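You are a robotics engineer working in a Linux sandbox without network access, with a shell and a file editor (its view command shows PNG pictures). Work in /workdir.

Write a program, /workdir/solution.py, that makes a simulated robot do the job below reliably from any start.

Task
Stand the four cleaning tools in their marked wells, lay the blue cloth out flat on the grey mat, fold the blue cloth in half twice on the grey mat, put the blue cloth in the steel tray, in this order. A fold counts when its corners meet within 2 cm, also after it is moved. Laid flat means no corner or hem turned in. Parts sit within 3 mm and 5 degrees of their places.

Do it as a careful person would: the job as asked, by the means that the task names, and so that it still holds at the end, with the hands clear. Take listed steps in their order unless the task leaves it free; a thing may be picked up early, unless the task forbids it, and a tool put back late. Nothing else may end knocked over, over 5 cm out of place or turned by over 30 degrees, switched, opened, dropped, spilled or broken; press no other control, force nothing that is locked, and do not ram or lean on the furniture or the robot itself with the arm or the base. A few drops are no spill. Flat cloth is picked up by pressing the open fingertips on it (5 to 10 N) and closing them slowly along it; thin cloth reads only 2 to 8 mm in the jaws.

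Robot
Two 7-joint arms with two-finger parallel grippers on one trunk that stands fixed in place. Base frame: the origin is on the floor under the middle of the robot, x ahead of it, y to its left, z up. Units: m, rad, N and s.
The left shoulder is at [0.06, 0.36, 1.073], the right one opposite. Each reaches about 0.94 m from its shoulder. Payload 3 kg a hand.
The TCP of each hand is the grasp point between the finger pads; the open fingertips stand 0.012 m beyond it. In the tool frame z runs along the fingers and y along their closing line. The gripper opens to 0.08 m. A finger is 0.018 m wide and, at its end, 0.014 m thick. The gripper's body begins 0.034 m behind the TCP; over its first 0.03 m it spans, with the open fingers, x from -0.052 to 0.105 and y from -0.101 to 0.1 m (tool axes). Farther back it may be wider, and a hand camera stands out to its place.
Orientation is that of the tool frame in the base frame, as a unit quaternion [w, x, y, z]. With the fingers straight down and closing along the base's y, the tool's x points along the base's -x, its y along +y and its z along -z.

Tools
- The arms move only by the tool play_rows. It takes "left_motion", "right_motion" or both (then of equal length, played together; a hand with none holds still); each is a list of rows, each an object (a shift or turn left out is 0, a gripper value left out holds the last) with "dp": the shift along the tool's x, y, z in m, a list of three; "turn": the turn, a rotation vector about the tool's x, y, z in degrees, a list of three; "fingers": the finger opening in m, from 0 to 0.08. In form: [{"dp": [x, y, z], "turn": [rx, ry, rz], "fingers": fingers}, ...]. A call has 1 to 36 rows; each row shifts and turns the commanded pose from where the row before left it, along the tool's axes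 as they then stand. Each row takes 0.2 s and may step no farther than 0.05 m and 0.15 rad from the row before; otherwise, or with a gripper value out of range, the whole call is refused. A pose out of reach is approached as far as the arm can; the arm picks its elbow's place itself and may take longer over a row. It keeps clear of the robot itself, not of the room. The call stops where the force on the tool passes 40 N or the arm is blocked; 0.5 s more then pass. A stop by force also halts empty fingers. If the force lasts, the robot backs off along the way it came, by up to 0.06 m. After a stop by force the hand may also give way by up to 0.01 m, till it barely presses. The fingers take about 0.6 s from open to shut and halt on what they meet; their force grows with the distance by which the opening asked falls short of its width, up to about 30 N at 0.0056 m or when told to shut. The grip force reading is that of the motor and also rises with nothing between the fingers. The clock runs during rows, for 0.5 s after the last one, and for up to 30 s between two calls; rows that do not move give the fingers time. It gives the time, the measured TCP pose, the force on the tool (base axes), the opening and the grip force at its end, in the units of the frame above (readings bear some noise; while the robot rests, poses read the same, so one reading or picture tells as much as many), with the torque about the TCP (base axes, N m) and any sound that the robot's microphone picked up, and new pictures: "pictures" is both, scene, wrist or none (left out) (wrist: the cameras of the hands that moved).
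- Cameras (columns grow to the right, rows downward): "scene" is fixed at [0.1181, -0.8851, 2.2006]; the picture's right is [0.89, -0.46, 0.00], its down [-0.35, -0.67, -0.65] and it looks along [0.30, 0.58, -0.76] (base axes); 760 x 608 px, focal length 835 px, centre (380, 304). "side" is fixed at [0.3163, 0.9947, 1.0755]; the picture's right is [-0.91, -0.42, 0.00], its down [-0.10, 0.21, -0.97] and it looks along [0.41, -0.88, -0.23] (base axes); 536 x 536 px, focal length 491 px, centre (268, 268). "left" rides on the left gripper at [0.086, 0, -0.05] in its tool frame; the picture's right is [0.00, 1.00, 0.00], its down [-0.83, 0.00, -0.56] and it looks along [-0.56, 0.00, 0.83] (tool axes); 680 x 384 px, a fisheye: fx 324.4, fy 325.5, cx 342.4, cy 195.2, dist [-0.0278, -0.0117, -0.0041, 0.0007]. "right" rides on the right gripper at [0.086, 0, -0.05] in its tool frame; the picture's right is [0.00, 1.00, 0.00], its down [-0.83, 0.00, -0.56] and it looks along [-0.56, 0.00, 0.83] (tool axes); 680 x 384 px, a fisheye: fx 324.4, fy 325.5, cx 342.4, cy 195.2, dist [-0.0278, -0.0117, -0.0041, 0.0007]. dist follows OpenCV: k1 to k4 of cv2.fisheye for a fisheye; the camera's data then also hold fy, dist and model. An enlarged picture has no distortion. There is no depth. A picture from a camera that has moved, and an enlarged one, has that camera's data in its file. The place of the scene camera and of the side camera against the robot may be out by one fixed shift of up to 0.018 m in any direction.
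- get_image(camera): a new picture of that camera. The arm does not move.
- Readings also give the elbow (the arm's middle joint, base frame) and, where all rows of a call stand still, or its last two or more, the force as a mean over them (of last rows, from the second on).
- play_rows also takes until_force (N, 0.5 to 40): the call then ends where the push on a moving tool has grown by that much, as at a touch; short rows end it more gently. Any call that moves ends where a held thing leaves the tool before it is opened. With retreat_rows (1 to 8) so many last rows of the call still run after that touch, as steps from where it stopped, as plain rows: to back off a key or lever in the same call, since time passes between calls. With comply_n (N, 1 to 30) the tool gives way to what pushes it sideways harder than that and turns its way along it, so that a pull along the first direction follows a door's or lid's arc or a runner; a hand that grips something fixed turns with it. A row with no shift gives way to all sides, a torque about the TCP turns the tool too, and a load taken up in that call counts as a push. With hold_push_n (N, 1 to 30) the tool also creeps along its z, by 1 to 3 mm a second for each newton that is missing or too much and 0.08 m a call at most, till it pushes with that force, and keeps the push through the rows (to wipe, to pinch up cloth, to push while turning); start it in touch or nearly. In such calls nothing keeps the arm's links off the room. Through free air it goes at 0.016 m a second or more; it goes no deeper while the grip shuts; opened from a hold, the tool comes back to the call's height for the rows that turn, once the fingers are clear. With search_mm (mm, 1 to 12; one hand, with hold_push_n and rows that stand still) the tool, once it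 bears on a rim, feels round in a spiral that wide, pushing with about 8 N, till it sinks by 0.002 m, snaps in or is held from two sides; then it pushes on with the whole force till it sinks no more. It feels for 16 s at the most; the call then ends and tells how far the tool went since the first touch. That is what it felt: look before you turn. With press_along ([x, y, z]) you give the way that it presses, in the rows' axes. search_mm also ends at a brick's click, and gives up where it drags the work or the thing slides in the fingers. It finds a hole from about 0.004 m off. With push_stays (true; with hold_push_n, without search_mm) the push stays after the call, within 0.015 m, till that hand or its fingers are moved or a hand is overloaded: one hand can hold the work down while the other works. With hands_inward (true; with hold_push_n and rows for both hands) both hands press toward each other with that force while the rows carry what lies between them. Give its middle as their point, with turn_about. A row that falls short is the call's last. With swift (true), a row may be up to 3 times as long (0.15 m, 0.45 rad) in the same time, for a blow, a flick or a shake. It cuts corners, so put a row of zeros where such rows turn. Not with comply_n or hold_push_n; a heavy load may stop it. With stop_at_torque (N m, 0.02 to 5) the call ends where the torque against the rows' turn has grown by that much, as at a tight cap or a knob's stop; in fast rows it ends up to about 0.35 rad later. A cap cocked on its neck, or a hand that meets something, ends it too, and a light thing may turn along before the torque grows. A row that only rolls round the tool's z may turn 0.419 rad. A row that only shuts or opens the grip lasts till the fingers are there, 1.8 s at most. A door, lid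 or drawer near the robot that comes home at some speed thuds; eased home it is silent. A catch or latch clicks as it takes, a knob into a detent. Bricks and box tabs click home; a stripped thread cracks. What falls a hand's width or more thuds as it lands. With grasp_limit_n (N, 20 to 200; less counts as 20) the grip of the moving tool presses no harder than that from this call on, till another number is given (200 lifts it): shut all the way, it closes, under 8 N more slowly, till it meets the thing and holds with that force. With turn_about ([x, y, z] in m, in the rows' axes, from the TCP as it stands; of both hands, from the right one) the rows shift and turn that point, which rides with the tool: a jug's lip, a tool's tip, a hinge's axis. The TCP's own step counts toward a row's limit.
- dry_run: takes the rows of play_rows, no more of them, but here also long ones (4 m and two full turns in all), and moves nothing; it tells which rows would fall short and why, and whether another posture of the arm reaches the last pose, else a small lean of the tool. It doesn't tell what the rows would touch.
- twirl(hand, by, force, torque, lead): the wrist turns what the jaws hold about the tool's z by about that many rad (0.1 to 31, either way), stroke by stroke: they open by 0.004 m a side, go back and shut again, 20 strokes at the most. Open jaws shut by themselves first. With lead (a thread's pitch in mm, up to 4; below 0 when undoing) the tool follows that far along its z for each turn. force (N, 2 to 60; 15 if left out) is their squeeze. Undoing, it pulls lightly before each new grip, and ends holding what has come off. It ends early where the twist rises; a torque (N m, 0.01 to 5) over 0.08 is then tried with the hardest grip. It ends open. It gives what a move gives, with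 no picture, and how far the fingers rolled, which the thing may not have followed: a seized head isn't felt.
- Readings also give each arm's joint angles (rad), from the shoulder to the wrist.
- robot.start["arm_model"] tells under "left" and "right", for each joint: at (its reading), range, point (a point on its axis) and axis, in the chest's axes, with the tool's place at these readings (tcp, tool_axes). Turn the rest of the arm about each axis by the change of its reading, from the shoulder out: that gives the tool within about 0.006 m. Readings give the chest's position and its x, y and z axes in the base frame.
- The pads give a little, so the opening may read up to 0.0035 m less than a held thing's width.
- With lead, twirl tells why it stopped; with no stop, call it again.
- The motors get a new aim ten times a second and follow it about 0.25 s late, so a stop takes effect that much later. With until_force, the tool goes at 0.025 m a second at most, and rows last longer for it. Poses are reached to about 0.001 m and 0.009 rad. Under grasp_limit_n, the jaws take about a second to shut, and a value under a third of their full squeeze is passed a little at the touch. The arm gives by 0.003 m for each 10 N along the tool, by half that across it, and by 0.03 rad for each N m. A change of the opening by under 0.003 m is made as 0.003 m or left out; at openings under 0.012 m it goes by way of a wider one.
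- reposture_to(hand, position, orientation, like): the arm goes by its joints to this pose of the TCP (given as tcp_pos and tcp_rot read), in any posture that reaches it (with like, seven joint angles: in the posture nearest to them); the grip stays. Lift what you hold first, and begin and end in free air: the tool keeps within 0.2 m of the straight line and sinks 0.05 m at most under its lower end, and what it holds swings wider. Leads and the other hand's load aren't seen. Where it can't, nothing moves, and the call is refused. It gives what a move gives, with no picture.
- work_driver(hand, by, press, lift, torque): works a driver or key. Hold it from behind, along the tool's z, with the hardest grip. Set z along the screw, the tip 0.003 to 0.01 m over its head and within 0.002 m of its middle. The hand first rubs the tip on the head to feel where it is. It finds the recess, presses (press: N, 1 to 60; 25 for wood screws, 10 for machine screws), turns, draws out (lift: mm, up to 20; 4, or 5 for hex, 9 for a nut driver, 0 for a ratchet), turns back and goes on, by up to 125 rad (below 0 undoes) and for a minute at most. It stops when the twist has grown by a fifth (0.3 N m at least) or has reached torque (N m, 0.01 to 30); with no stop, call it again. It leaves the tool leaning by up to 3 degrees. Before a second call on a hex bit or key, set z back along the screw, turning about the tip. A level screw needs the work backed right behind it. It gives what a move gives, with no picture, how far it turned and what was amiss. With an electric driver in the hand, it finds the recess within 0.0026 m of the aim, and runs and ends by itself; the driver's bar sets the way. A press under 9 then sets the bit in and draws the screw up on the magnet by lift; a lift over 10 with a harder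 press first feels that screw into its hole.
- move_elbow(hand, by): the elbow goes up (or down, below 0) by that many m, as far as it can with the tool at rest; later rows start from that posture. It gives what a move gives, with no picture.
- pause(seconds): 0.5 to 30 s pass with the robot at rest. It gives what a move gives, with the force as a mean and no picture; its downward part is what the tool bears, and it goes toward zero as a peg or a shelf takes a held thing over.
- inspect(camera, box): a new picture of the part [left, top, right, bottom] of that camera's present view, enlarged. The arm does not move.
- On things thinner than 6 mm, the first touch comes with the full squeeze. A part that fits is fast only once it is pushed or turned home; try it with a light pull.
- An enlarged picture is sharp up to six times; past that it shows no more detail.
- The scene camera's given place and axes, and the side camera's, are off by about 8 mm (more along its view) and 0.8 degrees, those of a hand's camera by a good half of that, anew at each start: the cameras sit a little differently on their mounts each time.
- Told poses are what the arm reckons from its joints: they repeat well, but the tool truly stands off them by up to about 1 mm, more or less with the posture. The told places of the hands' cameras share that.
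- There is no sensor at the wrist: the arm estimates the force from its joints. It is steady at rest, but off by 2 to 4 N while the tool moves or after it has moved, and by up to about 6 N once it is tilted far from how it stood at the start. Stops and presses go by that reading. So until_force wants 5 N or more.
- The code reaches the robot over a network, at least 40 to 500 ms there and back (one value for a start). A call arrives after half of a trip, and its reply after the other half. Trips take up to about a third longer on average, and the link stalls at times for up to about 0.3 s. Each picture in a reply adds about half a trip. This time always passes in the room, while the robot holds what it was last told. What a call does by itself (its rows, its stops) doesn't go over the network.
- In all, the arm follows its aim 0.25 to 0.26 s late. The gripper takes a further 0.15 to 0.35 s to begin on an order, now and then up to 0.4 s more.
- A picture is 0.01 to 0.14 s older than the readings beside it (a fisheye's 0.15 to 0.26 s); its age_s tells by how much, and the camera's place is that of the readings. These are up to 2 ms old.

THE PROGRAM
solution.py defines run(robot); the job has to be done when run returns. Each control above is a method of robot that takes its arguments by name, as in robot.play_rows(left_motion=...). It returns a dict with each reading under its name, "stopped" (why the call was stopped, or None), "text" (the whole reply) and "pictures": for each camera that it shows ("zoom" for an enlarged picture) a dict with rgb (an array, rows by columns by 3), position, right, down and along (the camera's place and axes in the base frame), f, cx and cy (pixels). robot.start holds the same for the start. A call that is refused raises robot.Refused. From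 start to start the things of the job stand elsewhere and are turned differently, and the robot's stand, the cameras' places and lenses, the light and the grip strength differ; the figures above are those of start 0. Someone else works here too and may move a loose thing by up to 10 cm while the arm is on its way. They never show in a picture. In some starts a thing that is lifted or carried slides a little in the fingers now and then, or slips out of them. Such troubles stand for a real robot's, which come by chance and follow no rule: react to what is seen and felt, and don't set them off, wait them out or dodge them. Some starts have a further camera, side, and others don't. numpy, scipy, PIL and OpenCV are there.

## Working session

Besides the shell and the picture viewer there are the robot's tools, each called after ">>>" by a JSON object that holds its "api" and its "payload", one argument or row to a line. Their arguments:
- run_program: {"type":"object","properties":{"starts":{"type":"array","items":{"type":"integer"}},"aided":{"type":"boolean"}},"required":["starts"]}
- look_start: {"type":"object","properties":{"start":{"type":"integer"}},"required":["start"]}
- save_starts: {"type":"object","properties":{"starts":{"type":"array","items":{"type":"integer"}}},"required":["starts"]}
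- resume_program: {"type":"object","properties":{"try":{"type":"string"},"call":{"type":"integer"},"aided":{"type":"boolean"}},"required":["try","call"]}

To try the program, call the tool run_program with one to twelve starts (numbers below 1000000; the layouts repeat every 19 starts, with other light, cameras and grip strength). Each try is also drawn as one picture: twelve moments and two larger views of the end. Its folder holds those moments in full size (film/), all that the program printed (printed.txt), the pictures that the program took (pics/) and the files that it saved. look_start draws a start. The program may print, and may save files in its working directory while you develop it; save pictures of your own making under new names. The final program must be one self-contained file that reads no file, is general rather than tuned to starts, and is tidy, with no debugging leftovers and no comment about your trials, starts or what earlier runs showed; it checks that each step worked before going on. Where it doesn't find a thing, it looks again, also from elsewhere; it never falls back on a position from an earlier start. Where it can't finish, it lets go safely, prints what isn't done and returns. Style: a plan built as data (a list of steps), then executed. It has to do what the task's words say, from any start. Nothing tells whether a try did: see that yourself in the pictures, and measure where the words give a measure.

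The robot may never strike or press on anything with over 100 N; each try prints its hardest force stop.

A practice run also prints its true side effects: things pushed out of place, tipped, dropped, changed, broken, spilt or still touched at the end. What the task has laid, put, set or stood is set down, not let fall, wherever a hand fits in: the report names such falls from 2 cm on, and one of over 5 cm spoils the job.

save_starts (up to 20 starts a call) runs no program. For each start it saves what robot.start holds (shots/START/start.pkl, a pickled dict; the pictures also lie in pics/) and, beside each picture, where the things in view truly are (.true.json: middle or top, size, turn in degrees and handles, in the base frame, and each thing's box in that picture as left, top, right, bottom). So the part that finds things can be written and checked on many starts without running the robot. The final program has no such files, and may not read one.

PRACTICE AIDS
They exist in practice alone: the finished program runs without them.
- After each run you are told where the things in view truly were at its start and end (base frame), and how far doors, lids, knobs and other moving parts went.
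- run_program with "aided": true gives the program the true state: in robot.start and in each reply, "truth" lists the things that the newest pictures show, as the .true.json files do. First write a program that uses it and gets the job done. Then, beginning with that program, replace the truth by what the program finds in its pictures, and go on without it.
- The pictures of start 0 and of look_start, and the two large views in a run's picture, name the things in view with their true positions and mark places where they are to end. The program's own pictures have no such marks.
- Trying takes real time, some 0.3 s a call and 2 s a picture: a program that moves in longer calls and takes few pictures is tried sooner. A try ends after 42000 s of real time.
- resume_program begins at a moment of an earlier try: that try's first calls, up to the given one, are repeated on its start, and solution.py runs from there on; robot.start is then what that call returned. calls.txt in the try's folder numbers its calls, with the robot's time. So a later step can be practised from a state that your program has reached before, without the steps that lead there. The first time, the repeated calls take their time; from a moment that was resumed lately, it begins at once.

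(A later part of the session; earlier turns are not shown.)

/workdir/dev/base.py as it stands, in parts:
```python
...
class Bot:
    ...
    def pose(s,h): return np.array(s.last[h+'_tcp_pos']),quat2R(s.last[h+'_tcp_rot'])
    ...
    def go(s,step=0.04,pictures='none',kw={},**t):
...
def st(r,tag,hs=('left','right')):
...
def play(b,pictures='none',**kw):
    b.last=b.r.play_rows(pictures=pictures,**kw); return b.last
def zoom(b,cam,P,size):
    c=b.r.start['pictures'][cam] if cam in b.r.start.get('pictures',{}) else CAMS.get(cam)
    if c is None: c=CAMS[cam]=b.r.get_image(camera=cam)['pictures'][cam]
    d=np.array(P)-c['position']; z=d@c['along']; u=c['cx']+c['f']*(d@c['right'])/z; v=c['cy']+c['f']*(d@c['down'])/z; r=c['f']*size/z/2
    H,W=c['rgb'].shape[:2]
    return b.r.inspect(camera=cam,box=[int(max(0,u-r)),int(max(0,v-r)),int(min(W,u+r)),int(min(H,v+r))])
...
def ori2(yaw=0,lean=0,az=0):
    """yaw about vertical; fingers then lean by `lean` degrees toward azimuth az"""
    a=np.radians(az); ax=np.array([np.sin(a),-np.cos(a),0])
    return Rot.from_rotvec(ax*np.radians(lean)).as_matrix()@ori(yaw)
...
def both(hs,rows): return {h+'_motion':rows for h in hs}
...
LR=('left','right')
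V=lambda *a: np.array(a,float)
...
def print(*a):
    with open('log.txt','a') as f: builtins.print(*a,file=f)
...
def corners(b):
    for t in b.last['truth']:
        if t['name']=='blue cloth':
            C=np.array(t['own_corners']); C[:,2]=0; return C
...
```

```bash
cd /workdir; for R in runs/007*; do echo $R; grep -E "^var|PINCH|STOP" $R/log.txt | sed 's/ F\[[^]]*\]//g; s/ p\[[^]]*\]//g'| cut -c1-130; grep -A1 -E "FLAT|FOLD" $R/log.txt | grep cloth; done
```

```text
runs/007_start0
var 0.04 0.008 8 iron 0.004
PINCH 0 0.04 0.008 8 {'left': 0.002, 'right': 0.002}
PINCH 0 0.04 0.008 8 {'left': 0.002, 'right': 0.0}
PINCH 1 0.04 0.008 8 {'right': 0.002}
     cloth [[0.609, 0.007, 0.743], [0.827, 0.006, 0.743], [0.82, 0.279, 0.743], [0.55, 0.27, 0.743]] 0.95 0.763
     cloth [[0.64, -0.025, 0.75], [0.728, -0.058, 0.741], [0.712, 0.212, 0.743], [0.691, 0.245, 0.747]] 0.4 0.763
runs/007_start1
var 0.04 0.008 12 free 0.004
PINCH 0 0.04 0.008 12 {'left': 0.0023, 'right': 0.0021}
PINCH 0 0.04 0.008 12 {'left': 0.0083, 'right': 0.0023}
[616s t=55.5]   stop: l o0.0018 g20.2 r o0.0023 g6.1 STOP stopped in row 3 (left hand): the held thing left the tool; the commande
     cloth [[0.511, 0.057, 0.743], [0.773, 0.051, 0.743], [0.772, 0.326, 0.743], [0.51, 0.322, 0.743]] 0.97 0.754
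     cloth [[0.646, 0.045, 0.746], [0.702, 0.048, 0.743], [0.708, 0.32, 0.743], [0.648, 0.318, 0.753]] 0.5 0.759
runs/007_start2
var 0.04 0.008 5 iron 0.004
PINCH 0 0.04 0.008 5 {'left': 0.002, 'right': 0.002}
PINCH 0 0.04 0.008 5 {'left': 0.002, 'right': 0.0}
PINCH 1 0.04 0.008 5 {'right': 0.0018}
     cloth [[0.608, -0.088, 0.743], [0.827, -0.094, 0.743], [0.822, 0.181, 0.743], [0.55, 0.171, 0.743]] 0.94 0.762
     cloth [[0.637, -0.115, 0.749], [0.727, -0.153, 0.741], [0.71, 0.118, 0.743], [0.695, 0.151, 0.746]] 0.41 0.76
runs/007_start3
var 0.04 -0.003 8 iron 0.004
PINCH 0 0.04 -0.003 8 {'left': 0.002, 'right': 0.0086}
[536s t=48.6]   stop: l o0.0116 g0.1 r o0.0112 g0.1 STOP stopped in row 7 (left hand): the held thing left the tool; the commanded
PINCH 0 0.04 -0.003 8 {'left': 0.002, 'right': 0.002}
     cloth [[0.561, 0.006, 0.744], [0.815, -0.011, 0.743], [0.828, 0.264, 0.743], [0.571, 0.272, 0.743]] 0.97 0.756
     cloth [[0.732, -0.002, 0.758], [0.731, -0.002, 0.743], [0.748, 0.27, 0.743], [0.736, 0.269, 0.757]] 0.49 0.758
runs/007_start4
var 0.05 -0.003 8 free 0.004
PINCH 0 0.05 -0.003 8 {'left': 0.0108, 'right': 0.0022}
PINCH 0 0.05 -0.003 8 {'left': 0.0101, 'right': 0.0022}
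     cloth [[0.576, -0.098, 0.743], [0.815, -0.099, 0.743], [0.822, 0.172, 0.743], [0.553, 0.174, 0.743]] 0.95 0.756
     cloth [[0.675, -0.114, 0.744], [0.731, -0.121, 0.741], [0.71, 0.151, 0.743], [0.692, 0.156, 0.761]] 0.46 0.769
runs/007_start5
var 0.05 -0.012 8 iron 0.004
PINCH 0 0.05 -0.012 8 {'left': 0.002, 'right': 0.002}
PINCH 0 0.05 -0.012 8 {'left': 0.0026, 'right': 0.0083}
     cloth [[0.416, -0.042, 0.743], [0.679, -0.049, 0.743], [0.684, 0.225, 0.743], [0.419, 0.226, 0.743]] 0.97 0.753
     cloth [[0.595, -0.037, 0.753], [0.594, -0.03, 0.743], [0.597, 0.24, 0.743], [0.582, 0.239, 0.758]] 0.5 0.758
runs/007_start6
var 0.035 0.013 10 free 0.004
PINCH 0 0.035 0.013 10 {'left': 0.002, 'right': 0.0017}
PINCH 0 0.035 0.013 10 {'left': 0.002, 'right': 0.0078}
     cloth [[0.608, -0.05, 0.748], [0.871, -0.046, 0.743], [0.869, 0.229, 0.743], [0.604, 0.218, 0.743]] 0.95 0.753
     cloth [[0.729, -0.05, 0.743], [0.798, -0.049, 0.743], [0.79, 0.225, 0.743], [0.738, 0.223, 0.75]] 0.49 0.764
runs/007_start7
var 0.04 -0.003 12 free 0.004
PINCH 0 0.04 -0.003 12 {'left': 0.0021, 'right': 0.0021}
PINCH 0 0.04 -0.003 12 {'left': 0.0021, 'right': 0.0021}
     cloth [[0.455, -0.098, 0.743], [0.717, -0.108, 0.743], [0.728, 0.167, 0.743], [0.467, 0.173, 0.743]] 0.98 0.756
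     cloth [[0.627, -0.097, 0.761], [0.621, -0.097, 0.743], [0.64, 0.177, 0.743], [0.633, 0.176, 0.757]] 0.5 0.761
runs/007_start8
var 0.04 0.008 8 iron 0.008
PINCH 0 0.04 0.008 8 {'left': 0.0021, 'right': 0.0021}
PINCH 0 0.04 0.008 8 {'left': 0.0057, 'right': 0.0021}
     cloth [[0.453, -0.096, 0.743], [0.706, -0.095, 0.743], [0.707, 0.178, 0.743], [0.448, 0.173, 0.743]] 0.93 0.762
     cloth [[0.583, -0.1, 0.745], [0.638, -0.098, 0.743], [0.637, 0.176, 0.743], [0.584, 0.173, 0.753]] 0.5 0.756
runs/007_start9
var 0.045 0.003 8 free 0.003
PINCH 0 0.045 0.003 8 {'left': 0.0042, 'right': 0.0021}
PINCH 0 0.045 0.003 8 {'left': 0.0024, 'right': 0.0028}
     cloth [[0.509, 0.004, 0.743], [0.772, -0.001, 0.743], [0.772, 0.276, 0.743], [0.506, 0.271, 0.743]] 0.96 0.754
     cloth [[0.641, 0.008, 0.744], [0.68, 0.012, 0.743], [0.676, 0.286, 0.743], [0.632, 0.284, 0.75]] 0.48 0.757
```

```bash
cd /workdir; ls; ls runs; cat dev/base.py; echo ------; diff <(cat dev/base.py) solution.py | head -150
```

```text
dev
pics
runs
shots
solution.py
start0
002_start0
003_start0
004_start0
004_start3
004_start5
005_start0
005_start1
005_start3
005_start4
005_start5
005_start7
006_start0
006_start1
006_start3
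006_start4
006_start5
006_start6
006_start7
006_start9
007_start0
007_start1
007_start2
007_start3
007_start4
007_start5
007_start6
007_start7
007_start8
007_start9
import numpy as np, cv2, pickle
from scipy.spatial.transform import Rotation as Rot
def quat2R(q): return Rot.from_quat([q[1],q[2],q[3],q[0]]).as_matrix()
DOWN=np.diag([-1.,1,-1])
def ori(yaw=0,pitch=0,roll=0):
    return Rot.from_euler('z',yaw,degrees=True).as_matrix()@DOWN@Rot.from_euler('y',pitch,degrees=True).as_matrix()@Rot.from_euler('x',roll,degrees=True).as_matrix()
class Bot:
    def __init__(s,robot): s.r=robot; s.last=robot.start
    def pose(s,h): return np.array(s.last[h+'_tcp_pos']),quat2R(s.last[h+'_tcp_rot'])
    def rows(s,p,R,p1,R1,n,f=None):
        rv=Rot.from_matrix(R.T@R1).as_rotvec()/n; out=[]
        for i in range(n):
            row={'dp':(R.T@((p1-p)/n)).tolist(),'turn':np.degrees(rv).tolist()}
            if f is not None: row['fingers']=f
            out.append(row); R=R@Rot.from_rotvec(rv).as_matrix()
        return out
    def go(s,step=0.04,pictures='none',kw={},**t):
        n=1;P={}
        for h,v in t.items():
            p,R=s.pose(h); p1=np.array(v[0],float) if v[0] is not None else p; R1=v[1] if v[1] is not None else R
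            n=max(n,int(np.ceil(np.linalg.norm(p1-p)/step)),int(np.ceil(Rot.from_matrix(R.T@R1).magnitude()/0.13))); P[h]=(p,R,p1,R1,v[2] if len(v)>2 else None)
        rows={h:s.rows(*v[:4],n,v[4]) for h,v in P.items()}
        for k in range(0,n,36):
            a={h+'_motion':r[k:k+36] for h,r in rows.items()}
            s.last=s.r.play_rows(**a,pictures=pictures if k+36>=n else 'none',**kw)
            if s.last['stopped']: print('stopped',s.last['stopped']); break
        return s.last
import time
T0=time.time()
def tr(r): return {t['name']:t for t in r['truth']}
def st(r,tag,hs=('left','right')):
    s=f"[{time.time()-T0:.0f}s t={r.get('time_s')}] {tag}:"
    for h in hs: s+=f" {h[0]} p{r[h+'_tcp_pos']} F{r[h+'_force']} o{r[h+'_opening']} g{r[h+'_grasp_force']}"
    if r['stopped']: s+=' STOP '+str(r['stopped'])
    print(s)
    extra=[l for l in r['text'].split('\n') if not l.startswith(('time_s','left_','right_','chest','left joints','right joints'))]
    if extra: print('    ',extra)
    if 'truth' in r:
        for t in r['truth']:
            if t['name']=='blue cloth': print('     cloth',t['own_corners'],t['lies_open'],t['top_z'])
def play(b,pictures='none',**kw):
    b.last=b.r.play_rows(pictures=pictures,**kw); return b.last
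def zoom(b,cam,P,size):
    c=b.r.start['pictures'][cam] if cam in b.r.start.get('pictures',{}) else CAMS.get(cam)
    if c is None: c=CAMS[cam]=b.r.get_image(camera=cam)['pictures'][cam]
    d=np.array(P)-c['position']; z=d@c['along']; u=c['cx']+c['f']*(d@c['right'])/z; v=c['cy']+c['f']*(d@c['down'])/z; r=c['f']*size/z/2
    H,W=c['rgb'].shape[:2]
    return b.r.inspect(camera=cam,box=[int(max(0,u-r)),int(max(0,v-r)),int(min(W,u+r)),int(min(H,v+r))])
CAMS={}
def ori2(yaw=0,lean=0,az=0):
    """yaw about vertical; fingers then lean by `lean` degrees toward azimuth az"""
    a=np.radians(az); ax=np.array([np.sin(a),-np.cos(a),0])
    return Rot.from_rotvec(ax*np.radians(lean)).as_matrix()@ori(yaw)
def path(b,ways,ns,pictures='none',**kw):
    """ways: {hand:[(p,R[,f]),...]}, ns rows per segment"""
    rows={}
    for h,W in ways.items():
        p,R=b.pose(h); rows[h]=[]
        for w,n in zip(W,ns):
            p1=np.array(w[0],float); R1=w[1] if w[1] is not None else R
            rows[h]+=b.rows(p,R,p1,R1,n,w[2] if len(w)>2 else None); p,R=p1,R1
    N=sum(ns)
    for k in range(0,N,36):
        b.last=b.r.play_rows(**{h+'_motion':r[k:k+36] for h,r in rows.items()},pictures=pictures if k+36>=N else 'none',**kw)
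        if b.last['stopped']: break
    return b.last
def both(hs,rows): return {h+'_motion':rows for h in hs}
def closing(w,step=0.004):
    fs=list(np.arange(w-step,0.004,-step))+[0,0,0,0]
    return [{'fingers':float(f),'dp':[0.00002*(-1)**i,0,0]} for i,f in enumerate(fs)]
LR=('left','right')
V=lambda *a: np.array(a,float)

LAYOUT={(0.562, 0.526): 0, (0.792, 0.562): 1, (0.591, 0.404): 2, (0.575, 0.518): 3, (0.569, 0.405): 4, (0.397, 0.436): 5, (0.578, 0.46): 6, (0.524, 0.376): 7, (0.487, 0.431): 8, (0.561, 0.563): 9, (0.597, 0.4): 10, (0.499, 0.408): 11, (0.453, 0.434): 12, (0.578, 0.412): 13, (0.789, 0.495): 14, (0.574, 0.466): 15, (0.798, 0.401): 16, (0.543, 0.456): 17, (0.717, 0.352): 18}

import builtins
def print(*a):
    with open('log.txt','a') as f: builtins.print(*a,file=f)
def layout(robot): return LAYOUT.get(tuple(tr(robot.start)['dust blower']['centre'][:2]))
Z=V(0,0,1)
def corners(b):
    for t in b.last['truth']:
        if t['name']=='blue cloth':
            C=np.array(t['own_corners']); C[:,2]=0; return C
def matc(robot):
    T=tr(robot.start); m=np.array(T['grey mat'].get('top') or T['grey mat']['centre']); m[2]=0; return m
def unit(v): return v/np.linalg.norm(v)
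SH={'left':V(0.06,0.36,1.073),'right':V(0.06,-0.36,1.073)}
def wrist(h,p,R):
    z=R[:,2]; q=p-0.207*z-SH[h]; a=q@z; return np.hypot(a,np.linalg.norm(q-a*z)-0.088)
def reach(h,p,yaw,lim=0.70):
    d=p-SH[h]; az=np.degrees(np.arctan2(d[1],d[0]))
    for l in range(0,50,2):
        R=ori2(yaw,l,az)
        if wrist(h,p,R)<lim: break
    return R
def yawof(v): return np.degrees(np.arctan2(v[1],v[0]))
def drive(b,rows,pictures='none',**kw):
    N=len(next(iter(rows.values()))); k=0
    import re
    while k<N:
        r=play(b,pictures if k+36>=N else 'none',**{h+'_motion':x[k:k+36] for h,x in rows.items()},**kw)
        if r['stopped']:
            st(r,'  stop'); mm=re.search(r'row (\d+)',r['stopped']); k+=int(mm.group(1)) if mm else 36
        else: k+=36
    return b.last
def pinch(b,G,w,mode,push=7,pics='wrist'):
    hs=list(G)
    st(b.go(**{h:(G[h][0]+0.759*Z,G[h][1],w) for h in hs}),'near',hs)
    st(play(b,**both(hs,[{}]*4),hold_push_n=push,pictures=pics),'press',hs)
    if mode=='step': rows=closing(w)
    elif mode=='pure': rows=[{'fingers':float(f)} for f in (w*0.75,w*0.5,w*0.25,0)]
    else: rows=[{'fingers':0.0},{},{}]
    st(drive(b,{h:rows for h in hs},pics,hold_push_n=push,**({'grasp_limit_n':30} if mode=='limit' else {})),'close',hs)
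def path2(b,ways,ns,pictures='none',**kw):
    rows={}
    for h,W in ways.items():
        p,R=b.pose(h); rows[h]=[]
        for w,n in zip(W,ns):
            p1=np.array(w[0],float); R1=w[1] if w[1] is not None else R
            rows[h]+=b.rows(p,R,p1,R1,n,w[2] if len(w)>2 else None); p,R=p1,R1
    return drive(b,rows,pictures,**kw)
def pinch2(b,site,w,tail,push,pics='wrist',tries=3,step=0.004):
    """site(h)-> hem point, inward n, R"""
    todo=list(site(None)); G={}
    for t in range(tries):
        for h in todo:
            p,n,R=site(h); G[h]=(p+(tail+w/2)*n,R)
        b.go(**{h:(G[h][0]+0.775*Z,G[h][1],w) for h in todo})
        b.go(**{h:(G[h][0]+0.757*Z,G[h][1],w) for h in todo},step=0.01)
        for k in range(3):
            play(b,**both(todo,[{}]*4),hold_push_n=push)
            if min(b.last[h+'_force'][2] for h in todo)>push-2: break
        st(b.last,'press',todo)
        st(drive(b,{h:closing(w,step) for h in todo},pics,hold_push_n=push),'close',todo)
        print('PINCH',t,w,tail,push,{h:b.last[h+'_opening'] for h in todo})
        todo=[h for h in todo if b.last[h+'_opening']<0.0008]
        if not todo: return G
        b.go(**{h:(G[h][0]+0.775*Z,G[h][1],w) for h in todo},step=0.01)
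------
139a140,192
> def run(robot):
>     b=Bot(robot); w,tail,push,rel,stp={0:(.04,.008,8,'iron',.004),1:(.04,.008,12,'free',.004),2:(.04,.008,5,'iron',.004),3:(.04,-.003,8,'iron',.004),4:(.05,-.003,8,'free',.004),5:(.05,-.012,8,'iron',.004),6:(.035,.013,10,'free',.004),7:(.04,-.003,12,'free',.004),8:(.04,.008,8,'iron',.008),9:(.045,.003,8,'free',.003)}[layout(robot)]; print('var',w,tail,push,rel,stp)
>     C=corners(b); m=matc(robot)
>     e=unit(C[3]-C[0]); n=np.array([e[1],-e[0],0]); yaw=yawof(e)-90
>     Rr=ori(yaw+90); Rl=ori(yaw-90)
>     q,d=C[2]+0.02*n,0.07*n
>     st(b.go(right=(q+0.9*Z,Rr,0.0),left=(V(m[0]-0.2,m[1],1.0),Rl,w)),'above')
>     st(b.go(right=(q+0.758*Z,Rr)),'near')
>     st(play(b,right_motion=[{}]*4,hold_push_n=5),'press')
>     st(drive(b,{'right':[{'dp':(Rr.T@d/7).tolist()}]*7},hold_push_n=5),'slide')
>     st(b.go(right=(q+d+0.81*Z,Rr,w),step=0.02),'up')
>     def site(h):
>         if h is None: return LR
>         C=corners(b); e=unit(C[3]-C[0]); n=np.array([e[1],-e[0],0]); s=1 if h=='left' else -1
>         return C[3 if s>0 else 0]-s*0.014*e,n,ori(yawof(e)-90-90*s)
>     st(b.go(**{h:(site(h)[0]+0.82*Z,site(h)[2]) for h in LR}),'above')
>     G=pinch2(b,site,w,tail,push,step=stp)
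>     if not G: return
>     pr,pl=G['right'][0],G['left'][0]
>     d=np.linalg.norm(pr-pl)/2; y=m[1]-0.025
>     st(path2(b,{'right':[(pr+0.8*Z,Rr),(pr+0.03*n+1.04*Z,Rr)],'left':[(pl+0.8*Z,Rl),(pl+0.03*n+1.04*Z,Rl)]},[3,9]),'up')
>     if min(b.last[h+'_opening'] for h in LR)<0.0005: return
>     Rr=ori(90);Rl=ori(-90); used=w+tail
>     x=m[0]+0.115; x1=m[0]-0.165+used; z0=0.754+0.265-used
>     W={'right':[],'left':[]}
>     for (xx,zz) in [(m[0]-0.1,1.04),(x,z0+0.035),(x,z0),(x-0.08,z0-0.07),(x-0.16,z0-0.145),(x1+0.025,0.782),(x1,0.759)]:
>         for h,s in(('right',-1),('left',1)):
>             p=V(xx,y+s*d,zz); W[h].append((p,reach(h,p,-90*s)))
>     st(path2(b,{h:W[h][:2] for h in LR},[9,8]),'over')
>     st(path2(b,{h:W[h][2:] for h in LR},[1,4,4,4,3],'wrist'),'laid')
>     Rs={'right':Rr,'left':Rl}
>     if rel=='iron':
>         st(play(b,**both(LR,[{}]*4),hold_push_n=5),'press'); k=int(w/0.005)
>         st(drive(b,{h:[{'dp':(Rs[h].T@V(-0.003,0,0)).tolist(),'fingers':0.005*(i+1)} for i in range(k)]+[{}] for h in LR},'wrist',hold_push_n=5),'iron')
>     else:
>         st(drive(b,{h:[{'dp':(Rs[h].T@V(-0.012,0,0)).tolist(),'fingers':0.05}]*2+[{}] for h in LR},'wrist'),'open')
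>     st(path2(b,{h:[(b.pose(h)[0]+0.03*Z,None),(b.pose(h)[0]+0.15*Z,None)] for h in LR},[2,3],'wrist'),'FLAT')
>     zoom(b,'side',m+0.76*Z,0.45)
>     G=pinch2(b,site,w,tail,push,step=stp)
>     if not G: return
>     n=site('left')[1]; e=V(-n[1],n[0],0)
>     st(path2(b,{h:[(G[h][0]+0.79*Z+0.005*n,None),(G[h][0]+0.85*Z-0.03*n,None)] for h in LR},[3,5]),'lifted')
>     zoom(b,'side',m+0.8*Z,0.45)
>     C=corners(b); T={'right':C[1]+0.014*e,'left':C[2]-0.014*e}; 
>     W={}
>     for h in LR:
>         t=T[h]-(used-0.005)*n
>         W[h]=[(t-0.10*n+0.855*Z,G[h][1]),(t-0.04*n+0.815*Z,G[h][1]),(t+0.764*Z,G[h][1])]
>     st(path2(b,W,[4,4,5],'wrist'),'across')
>     zoom(b,'side',m+0.78*Z,0.4)
>     st(drive(b,{h:[{'fingers':0.05}] for h in LR},'wrist'),'open')
>     st(path2(b,{h:[(b.pose(h)[0]+0.03*Z,None),(b.pose(h)[0]+0.17*Z-0.05*n,None)] for h in LR},[2,4],'wrist'),'FOLD')
>     zoom(b,'side',m+0.76*Z,0.4)
```

```bash
cd /workdir; cat dev/m.py; cat dev/tr.py; ls runs/007_start3/pics | grep png | tr '\n' ' '; cat runs/007_start3/log.txt | cut -c1-260 | tail -40
```

```text
import sys,cv2,numpy as np
# usage: m.py out cols width files...
out,cols,w=sys.argv[1],int(sys.argv[2]),int(sys.argv[3]); ims=[]
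for f in sys.argv[4:]:
    im=cv2.imread(f); im=cv2.resize(im,(w,int(im.shape[0]*w/im.shape[1])),interpolation=cv2.INTER_AREA if w<im.shape[1] else cv2.INTER_CUBIC)
    cv2.putText(im,'/'.join(f.split('/')[-3:]).replace('pics/','').replace('.png','').replace('.jpg','').replace('runs/',''),(3,14),0,0.45,(0,255,255),1); ims.append(im)
rows=[]
for k in range(0,len(ims),cols):
    g=ims[k:k+cols]; h=max(i.shape[0] for i in g); r=np.zeros((h,w*cols,3),np.uint8)
    for j,i in enumerate(g): r[:i.shape[0],j*w:(j+1)*w]=i
    rows.append(r)
cv2.imwrite(out,np.vstack(rows))
import json,glob,numpy as np
def truth(s):
    T={}
    for f in glob.glob(f'/workdir/shots/{s}/pics/*.true.json'):
        for t in json.load(open(f))['things']: T[t['name']]=t
    return T
if __name__=='__main__':
  for s in range(19):
    T=truth(s)
    print(s,' '.join(f"{n[:4]}{T[n]['centre'][:2]}" for n in ['dust blower','dropper bottle','swab tube','lens brush']), 'z',T['dust blower']['foot_top_z'][0], [round(T[n]['size'][0]*1000) for n in ['dust blower','dropper bottle','swab tube','lens brush']],[round(T[n]['size'][2]*1000) for n in ['dust blower','dropper bottle','swab tube','lens brush']])
    c=T['blue cloth'];print('   cloth',c['own_corners'],c['lies_open'],c['top_z'])
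    print('   mat',*[v for k,v in T['grey mat'].items() if k not in('name','box')],'tray',*[v for k,v in T['steel tray'].items() if k not in('name','box')], [k for k in T if k not in ['dust blower','dropper bottle','swab tube','lens brush','blue cloth','grey mat','steel tray']])
000_left.png 000_right.png 000_scene.png 000_side.png 012_left.png 012_right.png 017_left.png 017_right.png 020_left.png 020_right.png 021_left.png 021_right.png 022_zoom.png 027_left.png 027_right.png 029_left.png 029_right.png 031_zoom.png 032_left.png 032_right.png 034_zoom.png 035_left.png 035_right.png 036_left.png 036_right.png 037_zoom.png      cloth [[0.514, -0.286, 0.741], [0.658, -0.352, 0.741], [0.61, -0.108, 0.741], [0.558, -0.028, 0.741]] 0.5 0.763
[109s t=9.3] slide: l p[0.5172, 0.166, 0.9994] F[0.7, -0.3, -0.7] o0.0399 g0.1 r p[0.6982, -0.1236, 0.7538] F[-2.7, -0.7, 7.2] o0.0 g30.0
     cloth [[0.515, -0.286, 0.741], [0.656, -0.356, 0.741], [0.679, -0.12, 0.741], [0.557, -0.028, 0.741]] 0.65 0.774
[120s t=10.6] up: l p[0.5176, 0.1659, 0.9993] F[0.7, -0.1, -0.6] o0.0399 g0.0 r p[0.6969, -0.1247, 0.807] F[1.6, 0.2, -0.5] o0.0399 g0.0
     cloth [[0.515, -0.286, 0.741], [0.656, -0.356, 0.741], [0.678, -0.118, 0.741], [0.556, -0.028, 0.741]] 0.66 0.773
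[126s t=13.3] above: l p[0.5526, -0.0414, 0.8198] F[0.8, -0.5, -0.3] o0.0399 g0.0 r p[0.5166, -0.2719, 0.82] F[1.4, -1.6, -0.9] o0.0399 g0.1
     cloth [[0.515, -0.286, 0.741], [0.656, -0.356, 0.741], [0.678, -0.118, 0.741], [0.556, -0.028, 0.741]] 0.66 0.773
[154s t=17.6] press: l p[0.5712, -0.0447, 0.7531] F[1.6, 0.0, 7.1] o0.0399 g0.6 r p[0.5349, -0.2749, 0.753] F[-2.0, -2.0, 6.9] o0.0399 g0.0
     cloth [[0.515, -0.286, 0.741], [0.656, -0.356, 0.741], [0.678, -0.118, 0.741], [0.556, -0.028, 0.741]] 0.66 0.773
[209s t=21.2] close: l p[0.5714, -0.0445, 0.7532] F[0.6, -0.2, 7.7] o0.002 g27.4 r p[0.5356, -0.2748, 0.7534] F[1.3, -0.7, 9.6] o0.0086 g39.7
     cloth [[0.531, -0.288, 0.741], [0.656, -0.356, 0.741], [0.679, -0.115, 0.741], [0.573, -0.031, 0.741]] 0.67 0.77
PINCH 0 0.04 -0.003 8 {'left': 0.002, 'right': 0.0086}
[253s t=24.4] up: l p[0.5993, -0.0492, 1.0358] F[0.2, -0.5, -1.4] o0.002 g27.4 r p[0.564, -0.2811, 1.037] F[-0.3, -1.7, -0.5] o0.0023 g15.7
     cloth [[0.562, -0.293, 1.033], [0.567, -0.314, 0.795], [0.599, -0.047, 0.775], [0.602, -0.036, 1.023]] 0.13 1.046
[303s t=28.5] over: l p[0.8325, 0.2568, 1.0168] F[-0.3, 0.7, -0.6] o0.002 g27.7 r p[0.8335, 0.0227, 1.0168] F[0.2, 0.0, 1.1] o0.0023 g16.6
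     cloth [[0.836, 0.011, 1.01], [0.859, -0.007, 0.78], [0.859, 0.26, 0.758], [0.833, 0.27, 1.004]] 0.17 1.026
[356s t=32.3] laid: l p[0.5898, 0.2574, 0.7581] F[0.3, -0.3, 0.0] o0.002 g27.4 r p[0.59, 0.0253, 0.7589] F[0.7, -1.9, 0.9] o0.0023 g16.5
     cloth [[0.59, 0.013, 0.755], [0.819, -0.01, 0.743], [0.827, 0.264, 0.743], [0.59, 0.271, 0.746]] 0.91 0.768
[378s t=33.8] press: l p[0.5905, 0.2574, 0.7554] F[-0.6, 0.1, 5.6] o0.002 g27.2 r p[0.5902, 0.0258, 0.7554] F[-0.8, 0.3, 6.1] o0.0023 g15.6
     cloth [[0.59, 0.013, 0.751], [0.819, -0.01, 0.743], [0.827, 0.264, 0.743], [0.59, 0.271, 0.743]] 0.92 0.764
[413s t=36.2] iron: l p[0.5675, 0.2568, 0.7553] F[1.2, 0.1, 5.6] o0.0403 g0.4 r p[0.5671, 0.0259, 0.7553] F[2.2, -1.0, 4.6] o0.0399 g0.5
     cloth [[0.564, 0.008, 0.744], [0.815, -0.011, 0.743], [0.828, 0.264, 0.743], [0.583, 0.272, 0.743]] 0.95 0.757
[429s t=38.1] FLAT: l p[0.5672, 0.2572, 0.9026] F[0.1, -0.8, -0.2] o0.0403 g0.1 r p[0.5664, 0.0251, 0.9022] F[-0.6, 1.0, 1.4] o0.0399 g0.0
     cloth [[0.561, 0.006, 0.744], [0.815, -0.011, 0.743], [0.828, 0.264, 0.743], [0.571, 0.272, 0.743]] 0.97 0.756
[456s t=42.4] press: l p[0.5881, 0.2572, 0.7552] F[2.3, -1.2, 6.6] o0.0403 g0.5 r p[0.5794, 0.0205, 0.7551] F[-0.1, -2.7, 7.9] o0.0399 g0.0
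     cloth [[0.561, 0.006, 0.744], [0.815, -0.011, 0.743], [0.828, 0.264, 0.743], [0.571, 0.272, 0.743]] 0.97 0.756
[536s t=48.6]   stop: l p[0.5894, 0.2568, 0.7556] F[1.1, 0.6, 1.0] o0.0116 g0.1 r p[0.5803, 0.0202, 0.7556] F[0.9, -1.0, 0.5] o0.0112 g0.1 STOP stopped in row 7 (left hand): the held thing left the tool; the commanded pose is now the measured one
     ['stopped in row 7 (left hand): the held thing left the tool; the commanded pose is now the measured one']
     cloth [[0.576, 0.005, 0.743], [0.803, -0.011, 0.743], [0.821, 0.262, 0.743], [0.585, 0.272, 0.744]] 0.92 0.757
[570s t=50.9] close: l p[0.5902, 0.2563, 0.7553] F[1.8, -0.5, 8.0] o0.002 g32.7 r p[0.5804, 0.0208, 0.7555] F[1.8, 0.2, 6.8] o0.002 g28.3
     cloth [[0.58, 0.007, 0.751], [0.803, -0.011, 0.743], [0.822, 0.262, 0.743], [0.591, 0.272, 0.743]] 0.9 0.765
PINCH 0 0.04 -0.003 8 {'left': 0.002, 'right': 0.002}
[598s t=53.3] lifted: l p[0.5575, 0.2592, 0.8467] F[1.0, -0.9, -1.3] o0.002 g33.0 r p[0.5495, 0.02, 0.8464] F[1.1, -0.7, -1.2] o0.002 g29.0
     cloth [[0.549, 0.006, 0.842], [0.732, -0.002, 0.743], [0.746, 0.269, 0.743], [0.558, 0.274, 0.835]] 0.74 0.856
[650s t=56.7] across: l p[0.7136, 0.2562, 0.7643] F[-0.2, -1.4, 0.2] o0.002 g32.2 r p[0.7002, 0.0141, 0.7652] F[-1.2, 0.4, 0.1] o0.002 g28.5
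     cloth [[0.7, 0.0, 0.761], [0.731, -0.002, 0.743], [0.748, 0.27, 0.743], [0.714, 0.271, 0.752]] 0.49 0.774
[675s t=58.6] open: l p[0.7134, 0.2562, 0.7643] F[-0.2, -0.9, 0.1] o0.0498 g0.2 r p[0.7005, 0.0133, 0.7651] F[0.0, 0.2, 0.3] o0.0502 g0.1
     cloth [[0.713, 0.003, 0.766], [0.731, -0.002, 0.743], [0.748, 0.27, 0.743], [0.736, 0.269, 0.757]] 0.49 0.766
[694s t=60.5] FOLD: l p[0.6642, 0.2586, 0.9336] F[1.5, -0.2, -0.3] o0.0498 g0.0 r p[0.6502, 0.0148, 0.9351] F[1.0, -0.5, -0.9] o0.0502 g0.0
     cloth [[0.732, -0.002, 0.758], [0.731, -0.002, 0.743], [0.748, 0.27, 0.743], [0.736, 0.269, 0.757]] 0.49 0.758
```

View /workdir/runs/007_start3/film.png

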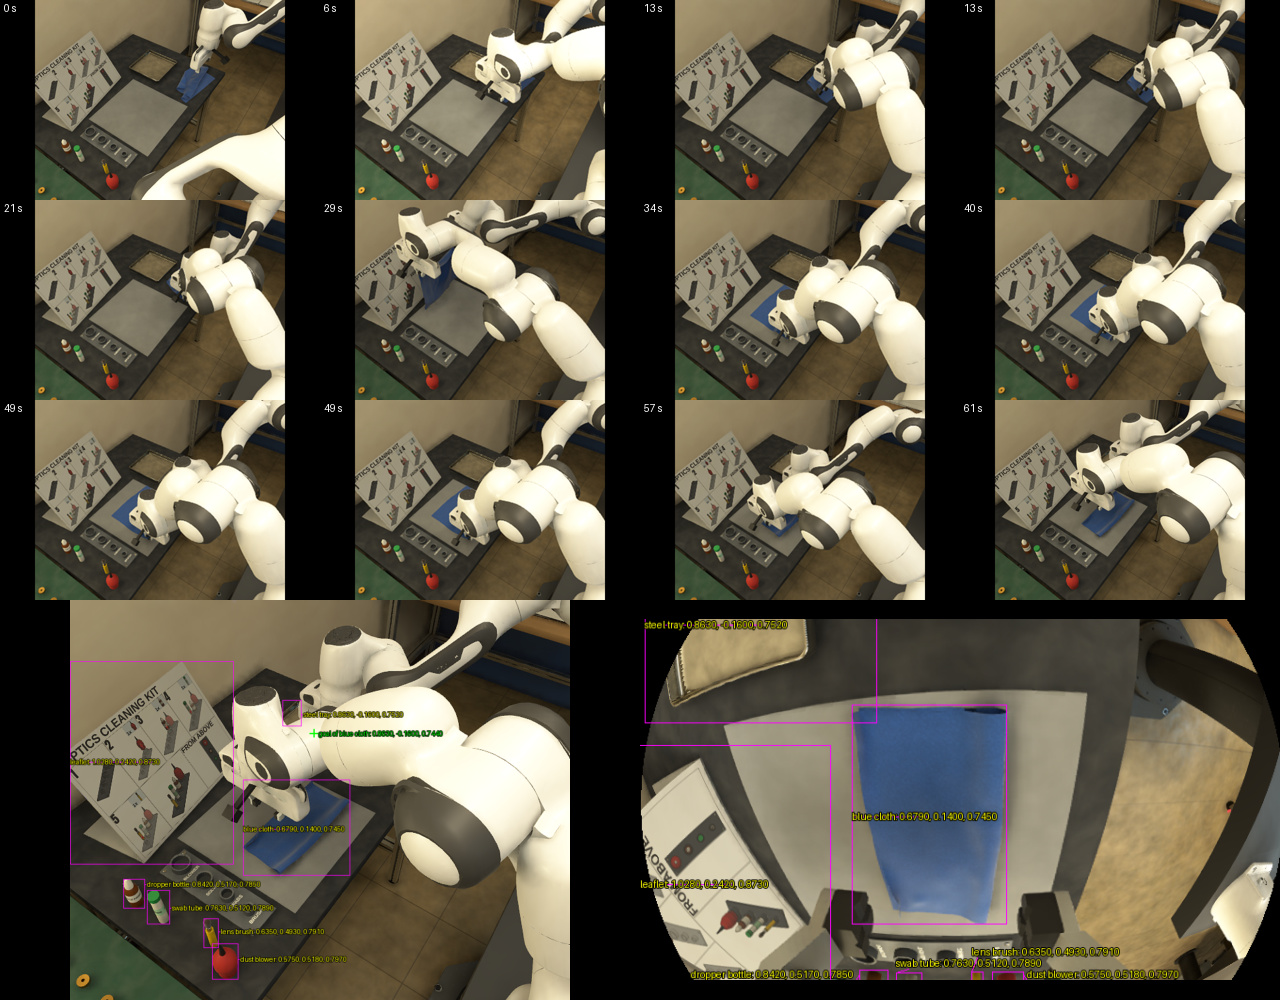

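```bash
cd /workdir; python dev/m.py /tmp/a.png 4 400 runs/007_start3/pics/*zoom.png runs/007_start7/pics/*zoom.png runs/007_start5/pics/*zoom.png; ls runs/007_start7/pics/ runs/007_start5/pics | grep zoom.png
```

```text
024_zoom.png
032_zoom.png
035_zoom.png
038_zoom.png
021_zoom.png
029_zoom.png
032_zoom.png
035_zoom.png
```

View /tmp/a.png

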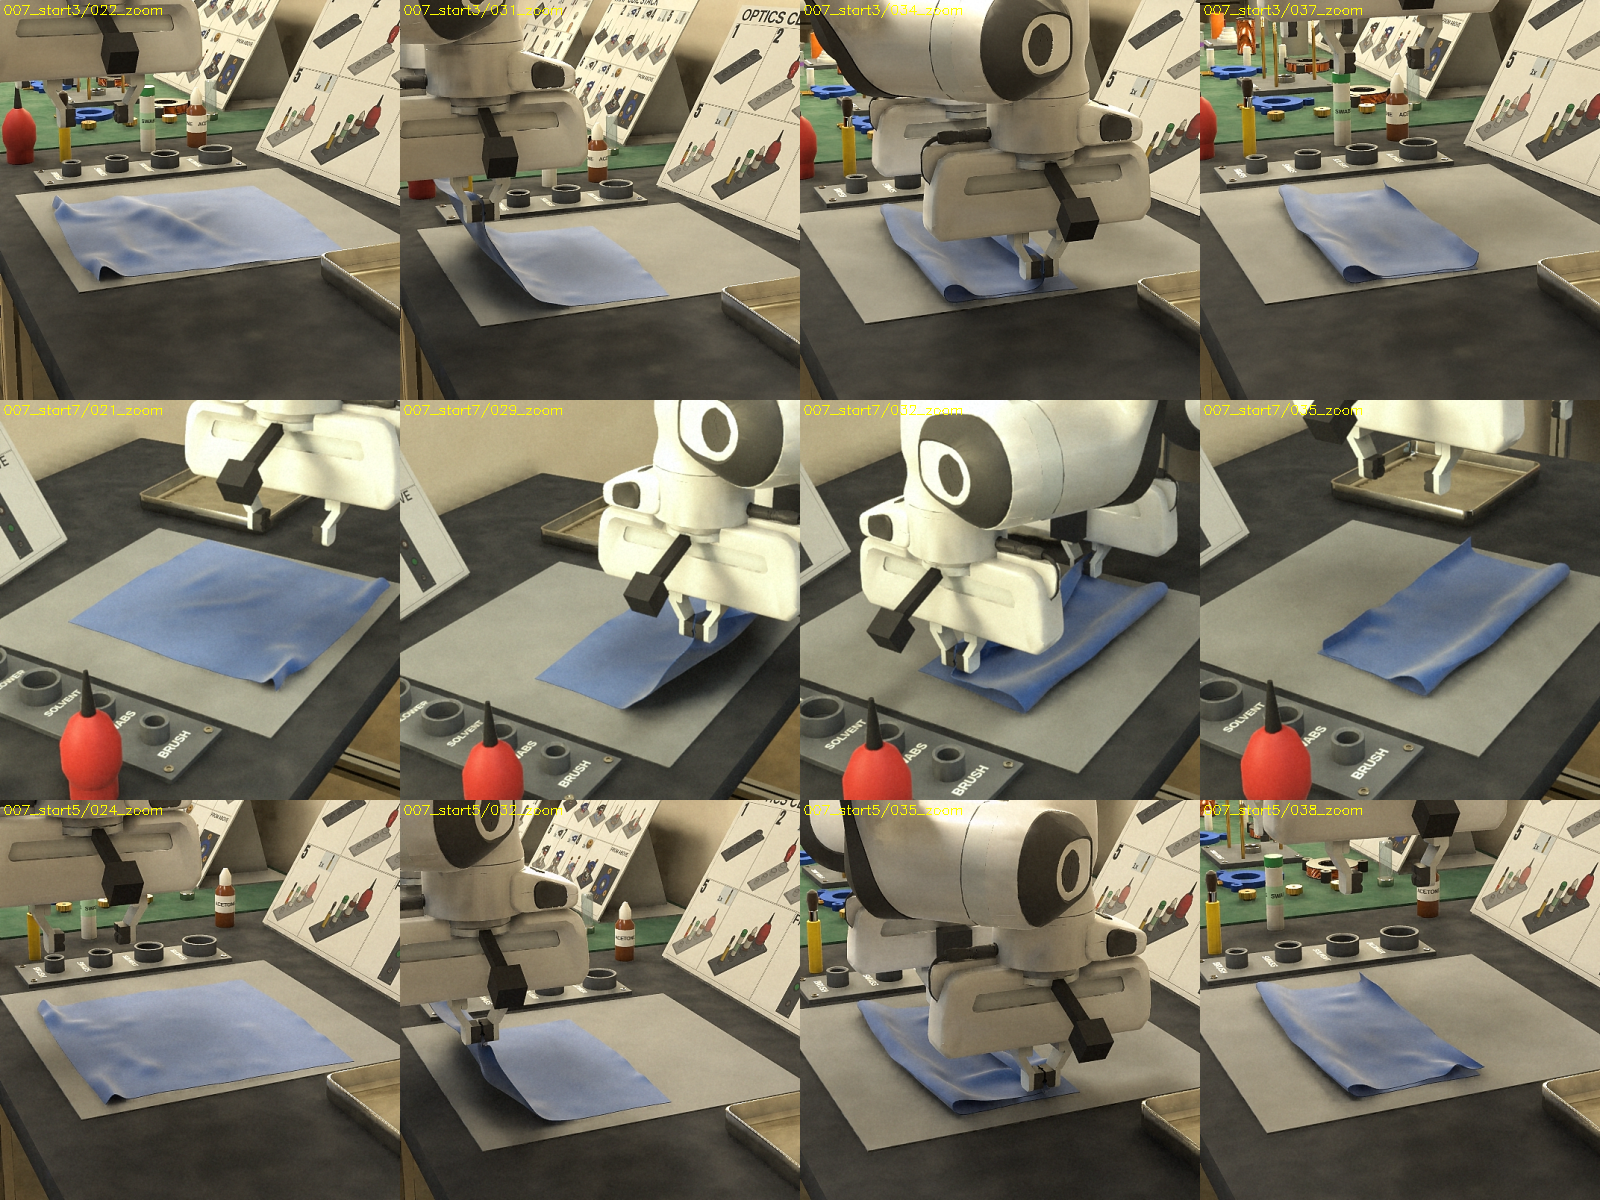

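```bash
cd /workdir; tail -4 runs/007_start3/calls.txt | cut -c1-200; tail -3 runs/007_start7/calls.txt | cut -c1-200; tail -3 runs/007_start5/calls.txt | cut -c1-200
cat dev/base.py > solution.py; cat >> solution.py <<'EOF'
def C3(b):
    for t in b.last['truth']:
        if t['name']=='blue cloth': return np.array(t['own_corners'])
def dry(b,T,tag):
    rows={}
    n=12
    for h,W in T.items():
        p,R=b.pose(h); rows[h+'_motion']=[]
        for p1,R1 in W:
            rows[h+'_motion']+=b.rows(p,R,p1,R1,n); p,R=p1,R1
    try: print(tag,b.r.dry_run(**rows)['text'][:420].replace('\n',' | '))
    except b.r.Refused as e: print(tag,'REF',e)
def run(robot):
    b=Bot(robot); play(b,'scene',right_motion=[{}]); print([t for t in b.last['truth'] if t['name']=='blue cloth'])
    C=corners(b); n=V(1,0,0); e=V(0,1,0)
    P={'right':C[0]-0.008*n+0.008*e,'left':C[3]-0.008*n-0.008*e}
    b.go(**{h:(P[h]+0.79*Z,None,0.0) for h in LR})
    b.go(**{h:(P[h]+0.759*Z,None,0.0) for h in LR},step=0.01)
    st(play(b,**both(LR,[{}]*15),hold_push_n=15,pictures='wrist'),'press')
    st(b.go(**{h:(P[h]+0.86*Z,None,0.0) for h in LR},pictures='wrist'),'up')
    zoom(b,'side',(C[0]+C[3])/2+0.76*Z,0.4)
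    robot.pause(seconds=8); st(play(b,'wrist',right_motion=[{}]),'waited')
    for gap in (0.12,0.10,0.08):
      for lean in (0,10,20):
        for near in LR:
            far='left' if near=='right' else 'right'
            q=C[1]-0.06*n+0.02*e
            Rn=ori2(0,lean,0); Rf=ori2(180 if far=='left' else -180,lean,180)
            W={near:[(q-gap/2*n+y*e+z*Z,Rn) for y,z in ((0,0.9),(0,0.756),(0.23,0.76))],far:[(q+gap/2*n+y*e+z*Z,Rf) for y,z in ((0,0.9),(0,0.756),(0.23,0.76))]}
            dry(b,W,f'gap {gap} lean {lean} near {near}:')
EOF
```

```text
26 56.9 s inspect
27 58.6 s play_rows
28 60.5 s play_rows
29 60.7 s inspect
25 55.4 s play_rows
26 57.5 s play_rows
27 57.9 s inspect
27 64.0 s play_rows
28 66.1 s play_rows
29 66.4 s inspect
```

>>> {"api": "resume_program", "payload": {
  "try": "007_start3",
  "call": 36,
  "aided": true
}}

```text
refused: call: 1 to 29 in that try
```

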